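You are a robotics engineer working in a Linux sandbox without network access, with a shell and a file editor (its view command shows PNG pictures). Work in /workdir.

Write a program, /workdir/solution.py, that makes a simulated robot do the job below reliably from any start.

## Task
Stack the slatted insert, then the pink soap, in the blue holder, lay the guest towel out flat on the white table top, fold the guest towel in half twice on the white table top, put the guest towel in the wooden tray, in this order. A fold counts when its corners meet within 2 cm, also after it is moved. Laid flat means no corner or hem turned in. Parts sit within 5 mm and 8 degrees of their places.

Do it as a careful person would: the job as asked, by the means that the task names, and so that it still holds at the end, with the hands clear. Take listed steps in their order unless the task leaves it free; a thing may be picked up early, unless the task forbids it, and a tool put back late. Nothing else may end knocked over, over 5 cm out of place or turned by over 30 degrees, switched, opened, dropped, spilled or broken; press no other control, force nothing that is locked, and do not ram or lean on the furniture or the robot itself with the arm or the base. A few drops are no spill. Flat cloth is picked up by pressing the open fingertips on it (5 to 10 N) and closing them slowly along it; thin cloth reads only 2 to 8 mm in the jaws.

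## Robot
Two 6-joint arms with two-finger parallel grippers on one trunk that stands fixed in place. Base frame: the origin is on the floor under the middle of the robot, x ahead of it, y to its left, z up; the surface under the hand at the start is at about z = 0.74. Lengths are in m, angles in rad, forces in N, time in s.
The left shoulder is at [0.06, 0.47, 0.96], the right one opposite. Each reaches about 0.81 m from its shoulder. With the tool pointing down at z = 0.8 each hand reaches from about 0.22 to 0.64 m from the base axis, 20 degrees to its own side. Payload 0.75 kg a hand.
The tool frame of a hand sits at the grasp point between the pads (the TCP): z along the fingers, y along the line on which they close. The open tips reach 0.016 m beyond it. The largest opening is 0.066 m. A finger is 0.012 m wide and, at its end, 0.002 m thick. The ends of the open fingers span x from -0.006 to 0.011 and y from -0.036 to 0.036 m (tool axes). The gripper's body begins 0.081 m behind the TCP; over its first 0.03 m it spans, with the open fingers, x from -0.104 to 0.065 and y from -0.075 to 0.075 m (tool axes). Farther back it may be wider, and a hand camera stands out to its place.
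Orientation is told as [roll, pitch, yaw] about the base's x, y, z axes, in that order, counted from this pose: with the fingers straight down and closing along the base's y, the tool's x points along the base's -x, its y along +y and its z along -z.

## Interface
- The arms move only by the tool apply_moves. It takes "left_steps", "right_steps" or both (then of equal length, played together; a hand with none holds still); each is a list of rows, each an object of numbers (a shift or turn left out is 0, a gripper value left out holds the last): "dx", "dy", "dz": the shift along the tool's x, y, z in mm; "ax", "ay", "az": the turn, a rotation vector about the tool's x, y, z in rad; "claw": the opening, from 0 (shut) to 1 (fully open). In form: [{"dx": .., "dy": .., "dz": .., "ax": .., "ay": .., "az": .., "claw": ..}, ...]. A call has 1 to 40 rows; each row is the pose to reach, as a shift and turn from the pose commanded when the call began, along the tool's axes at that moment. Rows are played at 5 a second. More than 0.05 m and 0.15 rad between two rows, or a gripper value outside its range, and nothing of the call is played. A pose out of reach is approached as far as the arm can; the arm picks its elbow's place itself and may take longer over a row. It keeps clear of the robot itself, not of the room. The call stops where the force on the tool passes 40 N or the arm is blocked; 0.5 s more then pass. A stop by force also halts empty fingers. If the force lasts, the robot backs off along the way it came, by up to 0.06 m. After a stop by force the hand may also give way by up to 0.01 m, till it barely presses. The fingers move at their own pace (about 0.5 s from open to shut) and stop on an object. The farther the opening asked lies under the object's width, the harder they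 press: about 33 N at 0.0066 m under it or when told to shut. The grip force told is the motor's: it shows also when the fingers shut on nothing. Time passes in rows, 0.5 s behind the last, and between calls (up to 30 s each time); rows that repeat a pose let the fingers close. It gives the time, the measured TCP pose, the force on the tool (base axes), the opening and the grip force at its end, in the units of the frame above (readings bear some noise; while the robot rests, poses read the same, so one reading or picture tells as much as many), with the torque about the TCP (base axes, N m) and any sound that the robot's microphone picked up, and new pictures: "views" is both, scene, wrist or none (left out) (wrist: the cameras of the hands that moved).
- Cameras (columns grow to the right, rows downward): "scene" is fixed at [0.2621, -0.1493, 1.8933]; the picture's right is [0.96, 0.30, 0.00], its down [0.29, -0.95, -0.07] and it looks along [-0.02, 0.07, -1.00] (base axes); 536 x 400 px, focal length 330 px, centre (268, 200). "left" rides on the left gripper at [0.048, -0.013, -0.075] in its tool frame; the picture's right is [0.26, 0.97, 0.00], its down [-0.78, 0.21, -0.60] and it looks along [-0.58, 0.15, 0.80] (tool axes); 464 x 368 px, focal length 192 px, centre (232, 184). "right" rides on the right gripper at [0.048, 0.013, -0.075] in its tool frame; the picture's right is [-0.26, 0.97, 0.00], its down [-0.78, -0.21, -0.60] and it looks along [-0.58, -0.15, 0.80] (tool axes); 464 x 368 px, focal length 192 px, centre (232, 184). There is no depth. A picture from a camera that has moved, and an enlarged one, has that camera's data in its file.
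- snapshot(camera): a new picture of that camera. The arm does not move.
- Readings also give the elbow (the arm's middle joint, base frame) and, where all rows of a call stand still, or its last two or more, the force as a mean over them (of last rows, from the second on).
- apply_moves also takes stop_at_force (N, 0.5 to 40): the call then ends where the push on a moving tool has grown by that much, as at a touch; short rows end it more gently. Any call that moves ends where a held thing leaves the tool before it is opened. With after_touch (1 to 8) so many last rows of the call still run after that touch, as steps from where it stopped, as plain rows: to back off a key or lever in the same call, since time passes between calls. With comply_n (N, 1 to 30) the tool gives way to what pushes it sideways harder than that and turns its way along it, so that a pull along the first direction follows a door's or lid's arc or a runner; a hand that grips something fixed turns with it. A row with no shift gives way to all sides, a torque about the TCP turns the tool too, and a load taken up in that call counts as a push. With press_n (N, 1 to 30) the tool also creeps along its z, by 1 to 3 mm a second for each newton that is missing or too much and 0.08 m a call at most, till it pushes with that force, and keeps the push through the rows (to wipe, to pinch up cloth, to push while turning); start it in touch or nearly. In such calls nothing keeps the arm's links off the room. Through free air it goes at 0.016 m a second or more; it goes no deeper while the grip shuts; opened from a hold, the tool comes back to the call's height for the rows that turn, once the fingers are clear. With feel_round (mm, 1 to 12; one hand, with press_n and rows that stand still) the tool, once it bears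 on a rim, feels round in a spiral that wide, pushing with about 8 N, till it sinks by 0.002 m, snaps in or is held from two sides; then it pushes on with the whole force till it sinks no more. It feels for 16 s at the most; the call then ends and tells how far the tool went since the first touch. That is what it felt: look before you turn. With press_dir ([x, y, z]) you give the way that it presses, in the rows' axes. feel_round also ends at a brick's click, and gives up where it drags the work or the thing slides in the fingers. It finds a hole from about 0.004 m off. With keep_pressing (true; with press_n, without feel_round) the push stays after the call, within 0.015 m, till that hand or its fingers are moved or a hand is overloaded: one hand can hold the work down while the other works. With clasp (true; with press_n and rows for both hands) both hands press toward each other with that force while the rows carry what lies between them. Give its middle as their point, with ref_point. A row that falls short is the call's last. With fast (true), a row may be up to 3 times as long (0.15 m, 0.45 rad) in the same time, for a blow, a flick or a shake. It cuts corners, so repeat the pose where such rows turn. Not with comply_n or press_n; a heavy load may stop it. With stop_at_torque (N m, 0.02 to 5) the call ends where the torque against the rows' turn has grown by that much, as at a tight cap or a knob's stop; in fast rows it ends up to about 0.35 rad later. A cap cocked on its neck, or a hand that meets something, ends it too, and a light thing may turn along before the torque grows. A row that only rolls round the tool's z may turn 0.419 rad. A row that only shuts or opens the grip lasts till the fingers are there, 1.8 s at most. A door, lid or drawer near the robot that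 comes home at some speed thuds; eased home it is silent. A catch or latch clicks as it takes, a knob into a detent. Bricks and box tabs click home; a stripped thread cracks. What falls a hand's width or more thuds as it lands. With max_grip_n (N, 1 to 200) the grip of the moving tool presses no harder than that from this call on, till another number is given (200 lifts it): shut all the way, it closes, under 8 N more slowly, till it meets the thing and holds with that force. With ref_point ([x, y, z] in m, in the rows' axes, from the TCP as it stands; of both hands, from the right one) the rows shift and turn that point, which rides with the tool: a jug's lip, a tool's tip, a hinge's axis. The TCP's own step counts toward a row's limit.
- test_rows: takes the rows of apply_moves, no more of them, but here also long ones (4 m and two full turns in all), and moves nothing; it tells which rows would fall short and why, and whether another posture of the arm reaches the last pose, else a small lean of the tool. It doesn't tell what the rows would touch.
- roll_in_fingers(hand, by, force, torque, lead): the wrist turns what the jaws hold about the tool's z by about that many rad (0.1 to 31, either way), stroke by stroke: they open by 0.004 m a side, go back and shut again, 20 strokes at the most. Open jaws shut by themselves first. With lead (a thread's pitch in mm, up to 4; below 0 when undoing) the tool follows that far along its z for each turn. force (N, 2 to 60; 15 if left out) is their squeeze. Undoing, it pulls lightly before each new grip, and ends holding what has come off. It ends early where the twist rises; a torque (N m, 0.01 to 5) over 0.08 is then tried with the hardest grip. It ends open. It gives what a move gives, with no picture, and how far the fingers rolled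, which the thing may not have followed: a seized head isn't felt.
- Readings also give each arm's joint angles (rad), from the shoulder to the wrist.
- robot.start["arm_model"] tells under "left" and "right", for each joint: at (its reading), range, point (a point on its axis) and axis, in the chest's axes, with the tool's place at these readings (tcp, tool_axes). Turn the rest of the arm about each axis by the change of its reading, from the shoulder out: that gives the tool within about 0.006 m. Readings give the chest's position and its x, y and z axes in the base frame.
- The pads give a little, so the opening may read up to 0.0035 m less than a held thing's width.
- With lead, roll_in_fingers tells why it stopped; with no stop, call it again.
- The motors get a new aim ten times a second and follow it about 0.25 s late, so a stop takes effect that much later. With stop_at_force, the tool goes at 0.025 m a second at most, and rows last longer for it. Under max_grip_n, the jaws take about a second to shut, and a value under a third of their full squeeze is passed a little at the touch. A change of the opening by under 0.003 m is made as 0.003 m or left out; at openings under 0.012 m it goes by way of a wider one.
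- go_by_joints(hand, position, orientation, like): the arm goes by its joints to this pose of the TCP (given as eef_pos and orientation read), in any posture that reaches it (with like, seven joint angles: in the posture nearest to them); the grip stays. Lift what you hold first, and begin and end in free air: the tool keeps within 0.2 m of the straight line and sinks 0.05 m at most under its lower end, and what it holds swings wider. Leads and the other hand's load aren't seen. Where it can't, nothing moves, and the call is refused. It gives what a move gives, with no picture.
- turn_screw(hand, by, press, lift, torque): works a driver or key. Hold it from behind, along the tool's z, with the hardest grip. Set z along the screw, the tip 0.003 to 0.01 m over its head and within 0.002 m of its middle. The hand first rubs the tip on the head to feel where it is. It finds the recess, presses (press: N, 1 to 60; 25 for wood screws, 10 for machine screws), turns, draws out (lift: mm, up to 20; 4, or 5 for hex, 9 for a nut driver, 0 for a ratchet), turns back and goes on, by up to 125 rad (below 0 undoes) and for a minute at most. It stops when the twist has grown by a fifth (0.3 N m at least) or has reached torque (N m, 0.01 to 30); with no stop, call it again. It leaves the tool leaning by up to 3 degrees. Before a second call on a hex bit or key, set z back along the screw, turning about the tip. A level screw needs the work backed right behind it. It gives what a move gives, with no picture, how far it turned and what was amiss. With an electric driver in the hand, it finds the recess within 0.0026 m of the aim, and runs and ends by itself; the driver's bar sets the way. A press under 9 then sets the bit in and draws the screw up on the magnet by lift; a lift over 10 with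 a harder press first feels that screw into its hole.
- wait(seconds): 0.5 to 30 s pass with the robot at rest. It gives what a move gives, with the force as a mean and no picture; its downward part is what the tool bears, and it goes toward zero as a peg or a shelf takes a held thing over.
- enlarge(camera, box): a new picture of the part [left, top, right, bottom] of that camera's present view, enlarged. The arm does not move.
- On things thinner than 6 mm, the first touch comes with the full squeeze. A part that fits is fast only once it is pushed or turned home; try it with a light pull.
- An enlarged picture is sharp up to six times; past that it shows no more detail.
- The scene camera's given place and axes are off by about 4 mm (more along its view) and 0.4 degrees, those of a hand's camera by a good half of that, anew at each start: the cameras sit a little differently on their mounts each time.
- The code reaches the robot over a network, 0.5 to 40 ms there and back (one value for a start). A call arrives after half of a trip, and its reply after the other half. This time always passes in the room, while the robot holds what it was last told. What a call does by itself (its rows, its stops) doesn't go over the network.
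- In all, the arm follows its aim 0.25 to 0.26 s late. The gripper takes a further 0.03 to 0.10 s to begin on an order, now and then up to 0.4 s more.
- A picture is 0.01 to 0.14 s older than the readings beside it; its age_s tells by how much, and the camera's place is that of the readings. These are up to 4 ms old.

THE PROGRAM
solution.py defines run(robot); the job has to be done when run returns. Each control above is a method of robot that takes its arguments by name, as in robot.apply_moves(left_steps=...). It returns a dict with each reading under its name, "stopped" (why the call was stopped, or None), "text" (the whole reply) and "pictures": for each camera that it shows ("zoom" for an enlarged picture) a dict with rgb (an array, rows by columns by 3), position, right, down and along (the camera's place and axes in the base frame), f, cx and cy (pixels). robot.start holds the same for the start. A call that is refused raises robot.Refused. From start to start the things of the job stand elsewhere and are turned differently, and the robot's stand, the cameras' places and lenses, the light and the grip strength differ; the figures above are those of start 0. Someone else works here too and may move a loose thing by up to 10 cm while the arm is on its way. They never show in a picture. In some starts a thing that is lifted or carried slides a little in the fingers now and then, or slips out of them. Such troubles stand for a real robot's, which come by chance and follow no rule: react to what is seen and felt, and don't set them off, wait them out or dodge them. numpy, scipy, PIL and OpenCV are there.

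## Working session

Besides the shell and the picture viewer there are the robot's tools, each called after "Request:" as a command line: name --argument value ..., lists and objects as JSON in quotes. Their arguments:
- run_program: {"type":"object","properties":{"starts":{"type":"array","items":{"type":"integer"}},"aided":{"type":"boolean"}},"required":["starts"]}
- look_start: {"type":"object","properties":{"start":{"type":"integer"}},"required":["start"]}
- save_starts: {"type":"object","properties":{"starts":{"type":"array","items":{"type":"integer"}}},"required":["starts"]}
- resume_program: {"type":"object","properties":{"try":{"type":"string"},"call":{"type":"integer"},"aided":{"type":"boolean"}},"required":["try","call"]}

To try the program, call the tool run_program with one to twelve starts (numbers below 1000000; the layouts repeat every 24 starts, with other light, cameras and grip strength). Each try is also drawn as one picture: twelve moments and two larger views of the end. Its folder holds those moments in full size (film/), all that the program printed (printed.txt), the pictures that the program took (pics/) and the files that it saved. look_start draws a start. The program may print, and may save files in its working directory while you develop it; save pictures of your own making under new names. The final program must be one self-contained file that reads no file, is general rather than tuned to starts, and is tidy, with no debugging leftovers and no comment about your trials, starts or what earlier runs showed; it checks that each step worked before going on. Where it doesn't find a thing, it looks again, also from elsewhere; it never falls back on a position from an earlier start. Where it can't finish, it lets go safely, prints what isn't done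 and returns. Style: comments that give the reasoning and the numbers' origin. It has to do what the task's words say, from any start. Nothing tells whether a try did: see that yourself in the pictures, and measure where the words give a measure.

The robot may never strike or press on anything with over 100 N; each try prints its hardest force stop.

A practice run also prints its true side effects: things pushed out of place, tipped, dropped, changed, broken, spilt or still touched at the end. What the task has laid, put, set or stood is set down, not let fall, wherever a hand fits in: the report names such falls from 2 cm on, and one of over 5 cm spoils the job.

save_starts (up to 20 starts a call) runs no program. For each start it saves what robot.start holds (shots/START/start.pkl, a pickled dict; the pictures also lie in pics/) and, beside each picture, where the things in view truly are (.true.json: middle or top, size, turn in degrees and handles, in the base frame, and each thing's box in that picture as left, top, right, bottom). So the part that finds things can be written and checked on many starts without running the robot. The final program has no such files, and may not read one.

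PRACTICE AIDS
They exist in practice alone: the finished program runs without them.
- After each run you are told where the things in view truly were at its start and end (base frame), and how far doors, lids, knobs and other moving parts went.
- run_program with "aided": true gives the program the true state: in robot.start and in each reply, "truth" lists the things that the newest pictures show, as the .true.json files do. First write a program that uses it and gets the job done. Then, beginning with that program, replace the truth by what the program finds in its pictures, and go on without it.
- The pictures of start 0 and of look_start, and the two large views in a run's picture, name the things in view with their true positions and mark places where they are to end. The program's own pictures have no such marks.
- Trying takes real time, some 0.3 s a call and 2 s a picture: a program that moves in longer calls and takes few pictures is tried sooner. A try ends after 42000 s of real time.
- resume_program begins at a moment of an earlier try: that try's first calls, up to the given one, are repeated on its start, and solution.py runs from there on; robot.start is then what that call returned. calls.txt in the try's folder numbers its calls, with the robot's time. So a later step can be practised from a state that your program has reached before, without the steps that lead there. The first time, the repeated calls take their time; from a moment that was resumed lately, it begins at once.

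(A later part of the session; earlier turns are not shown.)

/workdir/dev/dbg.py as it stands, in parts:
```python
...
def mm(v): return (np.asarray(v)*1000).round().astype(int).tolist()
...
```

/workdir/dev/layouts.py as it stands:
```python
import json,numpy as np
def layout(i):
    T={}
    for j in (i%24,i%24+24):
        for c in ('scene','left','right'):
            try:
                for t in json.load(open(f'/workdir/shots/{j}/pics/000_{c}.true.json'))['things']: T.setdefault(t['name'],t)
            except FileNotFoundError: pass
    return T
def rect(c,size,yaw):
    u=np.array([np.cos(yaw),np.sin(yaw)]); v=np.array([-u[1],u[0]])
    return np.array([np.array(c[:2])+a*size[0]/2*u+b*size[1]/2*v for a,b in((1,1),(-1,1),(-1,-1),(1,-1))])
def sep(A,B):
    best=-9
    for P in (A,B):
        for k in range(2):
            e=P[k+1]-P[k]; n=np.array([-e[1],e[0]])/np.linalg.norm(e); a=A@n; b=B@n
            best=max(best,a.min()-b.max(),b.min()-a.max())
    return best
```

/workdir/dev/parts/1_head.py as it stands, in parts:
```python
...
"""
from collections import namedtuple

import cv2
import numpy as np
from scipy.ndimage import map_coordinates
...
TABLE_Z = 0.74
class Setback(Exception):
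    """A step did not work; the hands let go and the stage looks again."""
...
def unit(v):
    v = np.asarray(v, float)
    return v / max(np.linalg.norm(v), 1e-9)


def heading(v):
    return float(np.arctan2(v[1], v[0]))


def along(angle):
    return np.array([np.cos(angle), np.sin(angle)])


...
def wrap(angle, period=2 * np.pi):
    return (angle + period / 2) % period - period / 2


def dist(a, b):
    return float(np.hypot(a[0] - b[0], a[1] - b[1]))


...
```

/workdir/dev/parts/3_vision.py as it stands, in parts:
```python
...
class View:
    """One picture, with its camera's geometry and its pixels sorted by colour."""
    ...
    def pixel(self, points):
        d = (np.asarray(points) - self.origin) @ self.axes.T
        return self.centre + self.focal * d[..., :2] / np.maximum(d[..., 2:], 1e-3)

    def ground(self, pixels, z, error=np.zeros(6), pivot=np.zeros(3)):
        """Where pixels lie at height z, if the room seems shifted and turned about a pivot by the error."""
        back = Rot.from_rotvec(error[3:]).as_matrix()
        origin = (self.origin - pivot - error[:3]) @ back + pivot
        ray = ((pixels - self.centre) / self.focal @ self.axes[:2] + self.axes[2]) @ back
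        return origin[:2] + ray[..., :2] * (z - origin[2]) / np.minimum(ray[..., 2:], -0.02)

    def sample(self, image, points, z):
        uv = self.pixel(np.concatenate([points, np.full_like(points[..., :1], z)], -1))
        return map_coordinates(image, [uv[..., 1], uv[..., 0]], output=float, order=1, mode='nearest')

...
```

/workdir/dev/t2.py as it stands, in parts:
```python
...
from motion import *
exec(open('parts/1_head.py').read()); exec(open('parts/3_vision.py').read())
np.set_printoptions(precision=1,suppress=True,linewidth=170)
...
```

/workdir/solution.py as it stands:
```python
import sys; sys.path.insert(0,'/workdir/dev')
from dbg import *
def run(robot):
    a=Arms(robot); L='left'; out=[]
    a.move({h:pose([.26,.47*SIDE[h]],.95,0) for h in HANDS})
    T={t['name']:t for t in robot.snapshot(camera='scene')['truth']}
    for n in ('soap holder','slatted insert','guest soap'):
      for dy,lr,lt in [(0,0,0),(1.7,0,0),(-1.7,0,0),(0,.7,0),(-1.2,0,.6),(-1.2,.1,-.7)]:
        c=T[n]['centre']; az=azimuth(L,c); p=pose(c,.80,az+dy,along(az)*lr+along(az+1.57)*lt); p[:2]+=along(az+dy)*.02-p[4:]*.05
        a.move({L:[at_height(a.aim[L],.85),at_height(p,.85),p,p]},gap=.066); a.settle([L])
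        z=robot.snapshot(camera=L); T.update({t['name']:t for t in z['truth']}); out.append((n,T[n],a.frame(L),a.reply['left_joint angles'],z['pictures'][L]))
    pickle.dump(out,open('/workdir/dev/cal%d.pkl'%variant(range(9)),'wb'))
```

View /workdir/m1.png

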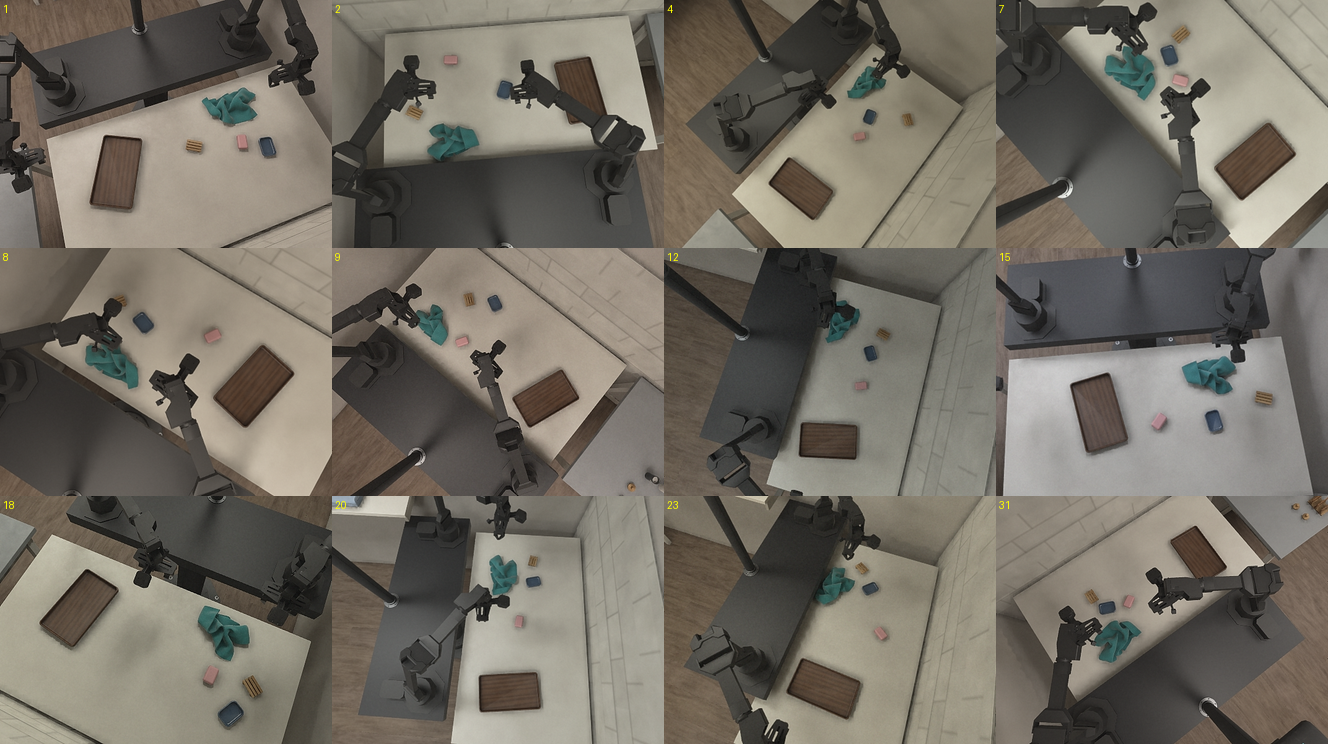

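```bash
cd /workdir/dev
cat > build.py <<'E'
import sys,glob,re
final=len(sys.argv)>1 and sys.argv[1]=='final'
src='\n\n'.join(open(f).read() for f in sorted(glob.glob('/workdir/dev/parts/[1-8]_*.py')))
if final: src=''.join(l for l in src.splitlines(True) if not l.rstrip().endswith('#D'))
else:
    src+='\n\n'+open('/workdir/dev/parts/9_debug.py').read()
    for f in sys.argv[1:]: src+='\n\n'+open(f).read()
open('/workdir/solution.py','w').write(src); compile(src,'s','exec'); print(len(src.splitlines()),'lines')
E
cat > parts/2_motion.py <<'E'
# ------------------------------------------------------------------ the arms

HANDS = LEFT, RIGHT = 'left', 'right'
SIDE = {LEFT: 1.0, RIGHT: -1.0}
SHOULDER = {h: np.array([0.06, 0.47 * SIDE[h], 0.96]) for h in HANDS}
UPPER_ARM, FOREARM, WRIST_TO_TCP, ELBOW_BEND = 0.3059, 0.300, 0.1997, 0.1963  # from the arm model's joint points
STRETCH, SHOULDER_STOP = 0.587, 1.21  # the farthest that the wrist gets from the shoulder; that joint's range
TIP, OPEN = 0.016, 0.066  # how far the fingertips reach beyond the TCP; the full opening
DOWN = np.diag([-1.0, 1.0, -1.0])  # the tool's axes at orientation zero
GRIP = 15.0  # N: holds cloth and parts, and neither kinks the one nor dents the other

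# Per joint, as measured from commands against readings: the lag by friction (rad) and the stiffness (N m/rad).
FRICTION = np.array([0.005, 0.011, 0.011, 0.002, 0.006, 0.008])
STIFFNESS = np.array([43.0, 265.0, 227.0, 10.4, 37.0, 10.4])
# An arm's bias is how far its six joints stand from their readings, and how far the map is shifted
# against it. The first row is its spread at the start, the second its change from place to place.
BIAS_SPREAD = np.array([0.020, 0.015, 0.015, 0.070, 0.020, 0.100, 0.008, 0.008, 0.005])
BIAS_DRIFT = np.array([0.002, 0.002, 0.002, 0.008, 0.005, 0.008, 0.002, 0.002, 0.001])


def pose(xy, z, yaw, lean=(0.0, 0.0)):
    return np.array([xy[0], xy[1], z, yaw, lean[0], lean[1]], float)


def shifted(p, dx=0.0, dy=0.0, dz=0.0):
    return p + [dx, dy, dz, 0, 0, 0]


def at_height(p, z):
    return shifted(p, dz=z - p[2])


def azimuth(hand, xy):
    return heading(np.asarray(xy)[:2] - SHOULDER[hand][:2])


def easy_yaw(hand, xy, yaw, period=2 * np.pi):
    """Of the yaws that come to the same, the one that twists the wrist least."""
    return azimuth(hand, xy) + wrap(yaw - azimuth(hand, xy), period)


def frame(p):
    """A pose as TCP and tool axes."""
    axes = (Rot.from_rotvec([p[5], -p[4], 0]) * Rot.from_euler('z', p[3])).as_matrix() @ DOWN
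    return p[:3] - TIP * axes[:, 2], axes


def inverse(hand, tcp, axes):
    w = tcp - WRIST_TO_TCP * axes[:, 2] - SHOULDER[hand]
    elbow = np.arccos(np.clip((w @ w - UPPER_ARM ** 2 - FOREARM ** 2) / (2 * UPPER_ARM * FOREARM), -1, 1))
    upper = np.arctan2(np.hypot(w[0], w[1]), w[2]) - heading([UPPER_ARM, 0] + FOREARM * along(elbow))
    m = Rot.from_euler('ZY', [heading(w), upper + elbow]).as_matrix().T @ axes
    return np.array([heading(w), upper - ELBOW_BEND, elbow + ELBOW_BEND,
                     heading(m[:, 2]), np.arccos(np.clip(m[2, 2], -1, 1)), np.arctan2(m[2, 1], -m[2, 0])])


def forward(hand, q):
    upper = Rot.from_euler('ZY', [q[0], q[1] + ELBOW_BEND]).as_matrix()
    fore = Rot.from_euler('ZY', [q[0], q[1] + q[2]]).as_matrix()
    axes = fore @ Rot.from_euler('ZYZ', q[3:]).as_matrix()
    return SHOULDER[hand] + UPPER_ARM * upper[:, 2] + FOREARM * fore[:, 2] + WRIST_TO_TCP * axes[:, 2], axes


def sag(q):
    """What shoulder and elbow need on top of their angles to carry the arm, fitted to readings at rest."""
    upper, fore = np.sin(q[1] + ELBOW_BEND), np.sin(q[1] + q[2])
    return np.array([0, -0.012 * upper - 0.010 * fore, -0.011 * fore, 0, 0, 0])


def yielding(hand, q, force):
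    """What the joints need on top of their angles to press down with that force."""
    if not force:
        return np.zeros(6)
    levers = (np.array([forward(hand, q + d)[0][2] for d in np.eye(6) * 1e-4]) - forward(hand, q)[0][2]) / 1e-4
    return -force * levers / STIFFNESS


def stretch(hand, p):
    tcp, axes = frame(p)
    return np.linalg.norm(tcp - WRIST_TO_TCP * axes[:, 2] - SHOULDER[hand])


def reachable(hand, p, spare=0.0):
    return stretch(hand, p) <= STRETCH - spare and inverse(hand, *frame(p))[1] <= SHOULDER_STOP


def within_reach(hand, p):
    """The pose, leaning away from the shoulder by as much more as the arm needs to get there."""
    out = np.r_[0, 0, 0, 0, along(azimuth(hand, p))]
    low, high = 0.0, 0.0 if stretch(hand, p) <= STRETCH else 1.3
    while high - low > 1e-3:
        middle = (low + high) / 2
        low, high = (low, middle) if stretch(hand, p + out * middle) <= STRETCH else (middle, high)
    return p + out * high


class Arms:
    """Moves the hands through poses of the map, allowing for soft joints and for false readings."""

    def __init__(self, robot):
        self.robot, self.reply = robot, robot.wait(seconds=0.5)
        self.bias = {h: np.zeros(9) for h in HANDS}
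        self.doubt = {h: np.diag(BIAS_SPREAD ** 2) for h in HANDS}
        self.aim, self.command, self.lag = {}, {}, {}
        self.holding, self.adrift = set(), set()
        for h in HANDS:
            self.anchor(h)

    def reading(self, hand):
        axes = Rot.from_euler('xyz', self.reply[hand + '_orientation']).as_matrix() @ DOWN
        return np.array(self.reply[hand + '_eef_pos'], float), axes

    def true_frame(self, hand, bias):
        tcp, axes = forward(hand, inverse(hand, *self.reading(hand)) + bias[:6])
        return tcp + bias[6:], axes

    def where(self, hand):
        tcp, axes = self.true_frame(hand, self.bias[hand])
        tip, lean = tcp + TIP * axes[:, 2], unit(axes[:2, 2]) * np.arccos(np.clip(-axes[2, 2], -1, 1))
        upright = Rot.from_rotvec([-lean[1], lean[0], 0]).as_matrix() @ axes @ DOWN
        return pose(tip, tip[2], easy_yaw(hand, tip, heading(upright[:, 0])), lean)

    def gap(self, hand):
        return self.reply[hand + '_finger_gap']

    def joints(self, hand, p):
        """What the joints read when the hand is at that pose."""
        bias = self.bias[hand]
        return inverse(hand, *frame(within_reach(hand, shifted(p, *-bias[6:])))) - bias[:6]

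    def anchor(self, hand):
        """Rows count from the commanded pose, which no reading tells; this reckons it from the hand's place."""
        q = inverse(hand, *self.reading(hand))
        self.command[hand], self.aim[hand], self.lag[hand] = forward(hand, q + sag(q)), self.where(hand), np.zeros(6)

    def rows(self, hand, frames):
        tcp0, axes0 = self.command[hand]
        return [np.r_[(tcp - tcp0) @ axes0 * 1000, Rot.from_matrix(axes0.T @ axes).as_rotvec()] for tcp, axes in frames]

    def play(self, frames, gap=None):
        """Commands a list of frames for each hand. Any stop on the way is a setback."""
        claw = {} if gap is None else {'claw': min(gap / OPEN, 1.0)}
        for i in range(0, max(map(len, frames.values())), 39):
            rows = {h: self.rows(h, f[i:i + 39]) for h, f in frames.items()}
            if any(np.linalg.norm(r[0][:3]) > 45 or np.linalg.norm(r[0][3:]) > 0.14 for r in rows.values()):
                rows = {h: [r[0] / 2] + r for h, r in rows.items()}  # a new bias has made the first row too long
            steps = {h + '_steps': [dict(zip(('dx', 'dy', 'dz', 'ax', 'ay', 'az'), row.tolist()), **claw) for row in r]
                     for h, r in rows.items()}
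            self.reply = self.robot.apply_moves(max_grip_n=GRIP, **steps)
            stop = self.reply['stopped']
            for h, f in frames.items():
                self.command[h] = f[i:i + 39][-1]
                if stop or any(key.startswith(h + ' hand out of reach') for key in self.reply):
                    log('  !!', h, stop, [v for k, v in self.reply.items() if 'out of reach' in k], self.aim[h], self.where(h))  #D
                    self.anchor(h)
                    self.adrift.add(h)
            if stop:
                raise Setback(f'the move stopped: {stop}')

    def move(self, paths, step=0.03, gap=None, force=0.0):
        """Takes each hand through its poses in step with the other, by so much a row, pressing down with that force."""
        paths = {h: np.vstack([self.aim[h], p]) for h, p in paths.items()}
        legs = np.diff(list(paths.values()), axis=1)
        turns = abs(legs[..., 3]) + np.linalg.norm(legs[..., 4:], axis=2)
        counts = np.maximum(np.linalg.norm(legs[..., :3], axis=2) / step, turns / 0.1).max(0).astype(int) + 1
        frames = {h: [] for h in paths}
        for h, path in paths.items():
            last = self.joints(h, path[0])
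            for p in np.vstack([np.linspace(a, b, n + 1)[1:] for a, b, n in zip(path, path[1:], counts)]):
                q = self.joints(h, p)
                self.lag[h] = np.clip(self.lag[h] + (q - last) * 4, -FRICTION, FRICTION)  # lead each joint on its way
                frames[h].append(forward(h, q + sag(q) + self.lag[h] + yielding(h, q, force)))
                last = q
            self.aim[h] = path[-1]
        self.play(frames, gap)

    def settle(self, hand):
        """Nudges the joints that friction has left short, till the hand is within 1.5 mm."""
        for _ in range(3):
            if np.linalg.norm((self.where(hand) - self.aim[hand])[:3]) <= 0.0015:
                break
            want, command = self.joints(hand, self.aim[hand]), inverse(hand, *self.command[hand])
            error = want - inverse(hand, *self.reading(hand))
            breakaway = want + sag(want) + np.sign(error) * FRICTION * 0.8
            goal = np.where((breakaway - command - error) * error > 0, breakaway, command + error)
            self.play({hand: [forward(hand, np.where(abs(error) > 0.0015, goal, command))]})

    def bear(self, hands, force):
        """Sinks with a push of 2 N till the hands rest on something, then presses with that force."""
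        for _ in range(25):
            before = {h: self.where(h)[2] for h in hands}
            self.aim.update({h: at_height(self.aim[h], before[h]) for h in hands})
            self.move({h: shifted(self.aim[h], dz=-0.001) for h in hands}, force=2.0)
            if all(before[h] - self.where(h)[2] < 0.0005 for h in hands):
                break
        for h in hands:
            self.aim[h], self.lag[h] = at_height(self.aim[h], self.where(h)[2]), np.zeros(6)
        self.move({h: self.aim[h] for h in hands}, force=force)

    def jaws(self, hands, gap):
        self.reply = self.robot.apply_moves(max_grip_n=GRIP, **{h + '_steps': [{'claw': gap / OPEN}] for h in hands})
        self.holding = self.holding - set(hands) if gap else self.holding | set(hands)

    def park(self, hands=HANDS, place=(0.06, 0.25)):
        """Lifts the hands clear and takes them over the robot's own platform, where they hide nothing."""
        goals = {h: pose([place[0], place[1] * SIDE[h]], 0.97, -1.2 * SIDE[h]) for h in hands}
        paths = {h: [at_height(self.aim[h], max(self.aim[h][2], 0.87)), at_height((self.aim[h] + p) / 2, p[2]), p]
                 for h, p in goals.items() if dist(self.aim[h], p) > 0.02}
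        if paths:
            self.move(paths)
        for h, p in goals.items():
            if h in self.adrift or self.reply[h + '_joint angles'][5] < 0:  # a lost command or a flipped wrist
                tcp, axes = self.command[h]
                posture = np.insert(self.joints(h, p) * [-SIDE[h], 1, 1, -SIDE[h], 1, -SIDE[h]], 2, 0)
                self.reply = self.robot.go_by_joints(hand=h, position=tcp.tolist(), like=posture.tolist(),
                                                     orientation=Rot.from_matrix(axes @ DOWN).as_euler('xyz').tolist())
                self.adrift.discard(h)

    def let_go(self):
        """Sets down whatever is held, where it is, and parks."""
        for h in HANDS:
            self.aim[h] = self.where(h)
        for h in sorted(self.holding):
            with suppress(Setback, self.robot.Refused):
                if self.gap(h) > 0.001:
                    self.move({h: at_height(self.aim[h], min(self.aim[h][2], 0.78))}, step=0.015)
                if self.gap(h) > 0.03:
                    self.bear([h], 0.0)
            self.jaws([h], min(self.gap(h) + 0.03, OPEN))
        with suppress(Setback, self.robot.Refused):
            self.park()
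E
python3 - <<'E'
s=open('parts/1_head.py').read()
s=s.replace("from collections import namedtuple\n","from collections import namedtuple\nfrom contextlib import suppress\nfrom copy import copy\n")
open('parts/1_head.py','w').write(s)
E
cat > t4.py <<'E'
import pickle
from layouts import layout
exec(open('parts/1_head.py').read()); exec(open('parts/3_vision.py').read())
o=[]
for i in range(40):
    v=View(pickle.load(open(f'../shots/{i}/start.pkl','rb'))['pictures']['scene']); tb=layout(i)['white table top']
    xs,ys=np.arange(.1,.8,.005),np.arange(-.3,.9,.005)
    light=v.sample(v.light,np.dstack(np.meshgrid(xs,ys,indexing='ij')),TABLE_Z)
    a=np.percentile(light[:,ys<.4],70,axis=1); near=xs[np.argmax(a>-.45)]
    b=np.median(light[xs>.3,:-3]-light[xs>.3,3:],axis=0); left=ys[np.argmax(b*(ys[3:]>.3))+1]
    o.append((i,round((near-tb['top'][0]+.35)*1000),round((left-tb['top'][1]-.64)*1000),float(b[ys[3:]>.3].max().round(2))))
print(o)
E
python3 t4.py
```

```text
[(0, 45, 10, 0.61), (1, -10, 15, 0.46), (2, 30, 5, 0.55), (3, -5, 5, 0.5), (4, -10, 5, 0.58), (5, 45, 10, 0.56), (6, 50, 0, 0.68), (7, 45, -230, 0.02), (8, -5, 10, 0.57), (9, 40, -15, 0.56), (10, 45, -5, 0.51), (11, 45, -210, 0.03), (12, 45, 0, 0.66), (13, 40, 5, 0.36), (14, 50, 5, 0.57), (15, -5, 30, 0.59), (16, -10, 0, 0.65), (17, -15, -175, 0.02), (18, 0, 10, 0.68), (19, 50, 15, 0.5), (20, -5, 0, 0.53), (21, -5, 15, 0.44), (22, 40, -60, 0.02), (23, 95, 0, 0.53), (24, 55, -200, 0.01), (25, -10, -5, 0.54), (26, 40, 5, 0.54), (27, 0, 10, 0.62), (28, 5, 10, 0.18), (29, 50, 10, 0.43), (30, 45, 20, 0.58), (31, 35, 15, 0.61), (32, -5, 0, 0.57), (33, 40, 0, 0.4), (34, 40, 10, 0.45), (35, 50, -5, 0.52), (36, 45, 0, 0.45), (37, 35, 10, 0.58), (38, 35, 0, 0.56), (39, -10, 15, 0.54)]
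```

```bash
cd /workdir/dev && cat > t4.py <<'E'
import pickle
from layouts import *
exec(open('parts/1_head.py').read()); exec(open('parts/3_vision.py').read())
for i in range(40):
    p=pickle.load(open(f'../shots/{i}/start.pkl','rb'))['pictures']['scene']; v=View(p); T=layout(i); tb=T['white table top']
    ys=np.arange(-.9,.9,.01); o=[]
    for x in (.25,.4,.6):
        u=v.pixel(np.c_[ys*0+x,ys,ys*0+.75]); ok=(u>3).all(1)&(u<[533,397]).all(1); o.append((ys[ok].min(),ys[ok].max()))
    o=np.array(o); t=T.get('wooden tray') or T.get('towel tray'); TT=rect(t.get('centre',t.get('top')),[.19,.325],np.radians(t['yaw']))[:,1].max() if t else np.nan
    if o[:,1].min()<.62: print(i,'L %.2f T %.2f'%(tb['top'][1]+.64,TT),o.T.round(2).tolist(),v.origin.round(2),v.ground(v.centre,.74).round(2),round(p['f']),'towel',np.array(T['guest towel']['corners'])[:,1].max())
E
python3 t4.py
```

```text
6 L 0.52 T -0.28 [[-0.57, -0.6, -0.65], [0.67, 0.64, 0.59]] [ 0.24 -0.25  1.95] [ 0.3  -0.02] 409 towel 0.348
7 L 0.52 T -0.38 [[-0.79, -0.9, -0.81], [0.7, 0.56, 0.37]] [ 0.23 -0.14  1.94] [ 0.28 -0.09] 427 towel 0.304
11 L 0.52 T -0.21 [[-0.64, -0.62, -0.59], [0.51, 0.51, 0.51]] [ 0.43 -0.05  1.9 ] [ 0.27 -0.06] 535 towel 0.355
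17 L 0.67 T -0.14 [[-0.4, -0.54, -0.51], [0.89, 0.78, 0.59]] [0.25 0.01 1.86] [0.36 0.12] 465 towel 0.479
24 L 0.52 T -0.32 [[-0.7, -0.68, -0.66], [0.55, 0.51, 0.45]] [ 0.67 -0.12  1.83] [ 0.25 -0.09] 488 towel 0.279
28 L 0.57 T -0.33 [[-0.9, -0.9, -0.9], [0.52, 0.55, 0.58]] [0.42 0.3  1.85] [ 0.48 -0.05] 335 towel 0.414
30 L 0.52 T -0.28 [[-0.74, -0.7, -0.64], [0.59, 0.58, 0.56]] [ 0.68 -0.02  1.83] [ 0.33 -0.06] 461 towel 0.348
32 L 0.47 T -0.27 [[-0.9, -0.9, -0.9], [0.71, 0.63, 0.51]] [ 0.77 -0.36  1.88] [ 0.33 -0.24] 396 towel 0.287
36 L 0.52 T -0.32 [[-0.9, -0.9, -0.75], [0.75, 0.69, 0.39]] [0.48 0.08 1.9 ] [ 0.28 -0.06] 418 towel 0.367
```

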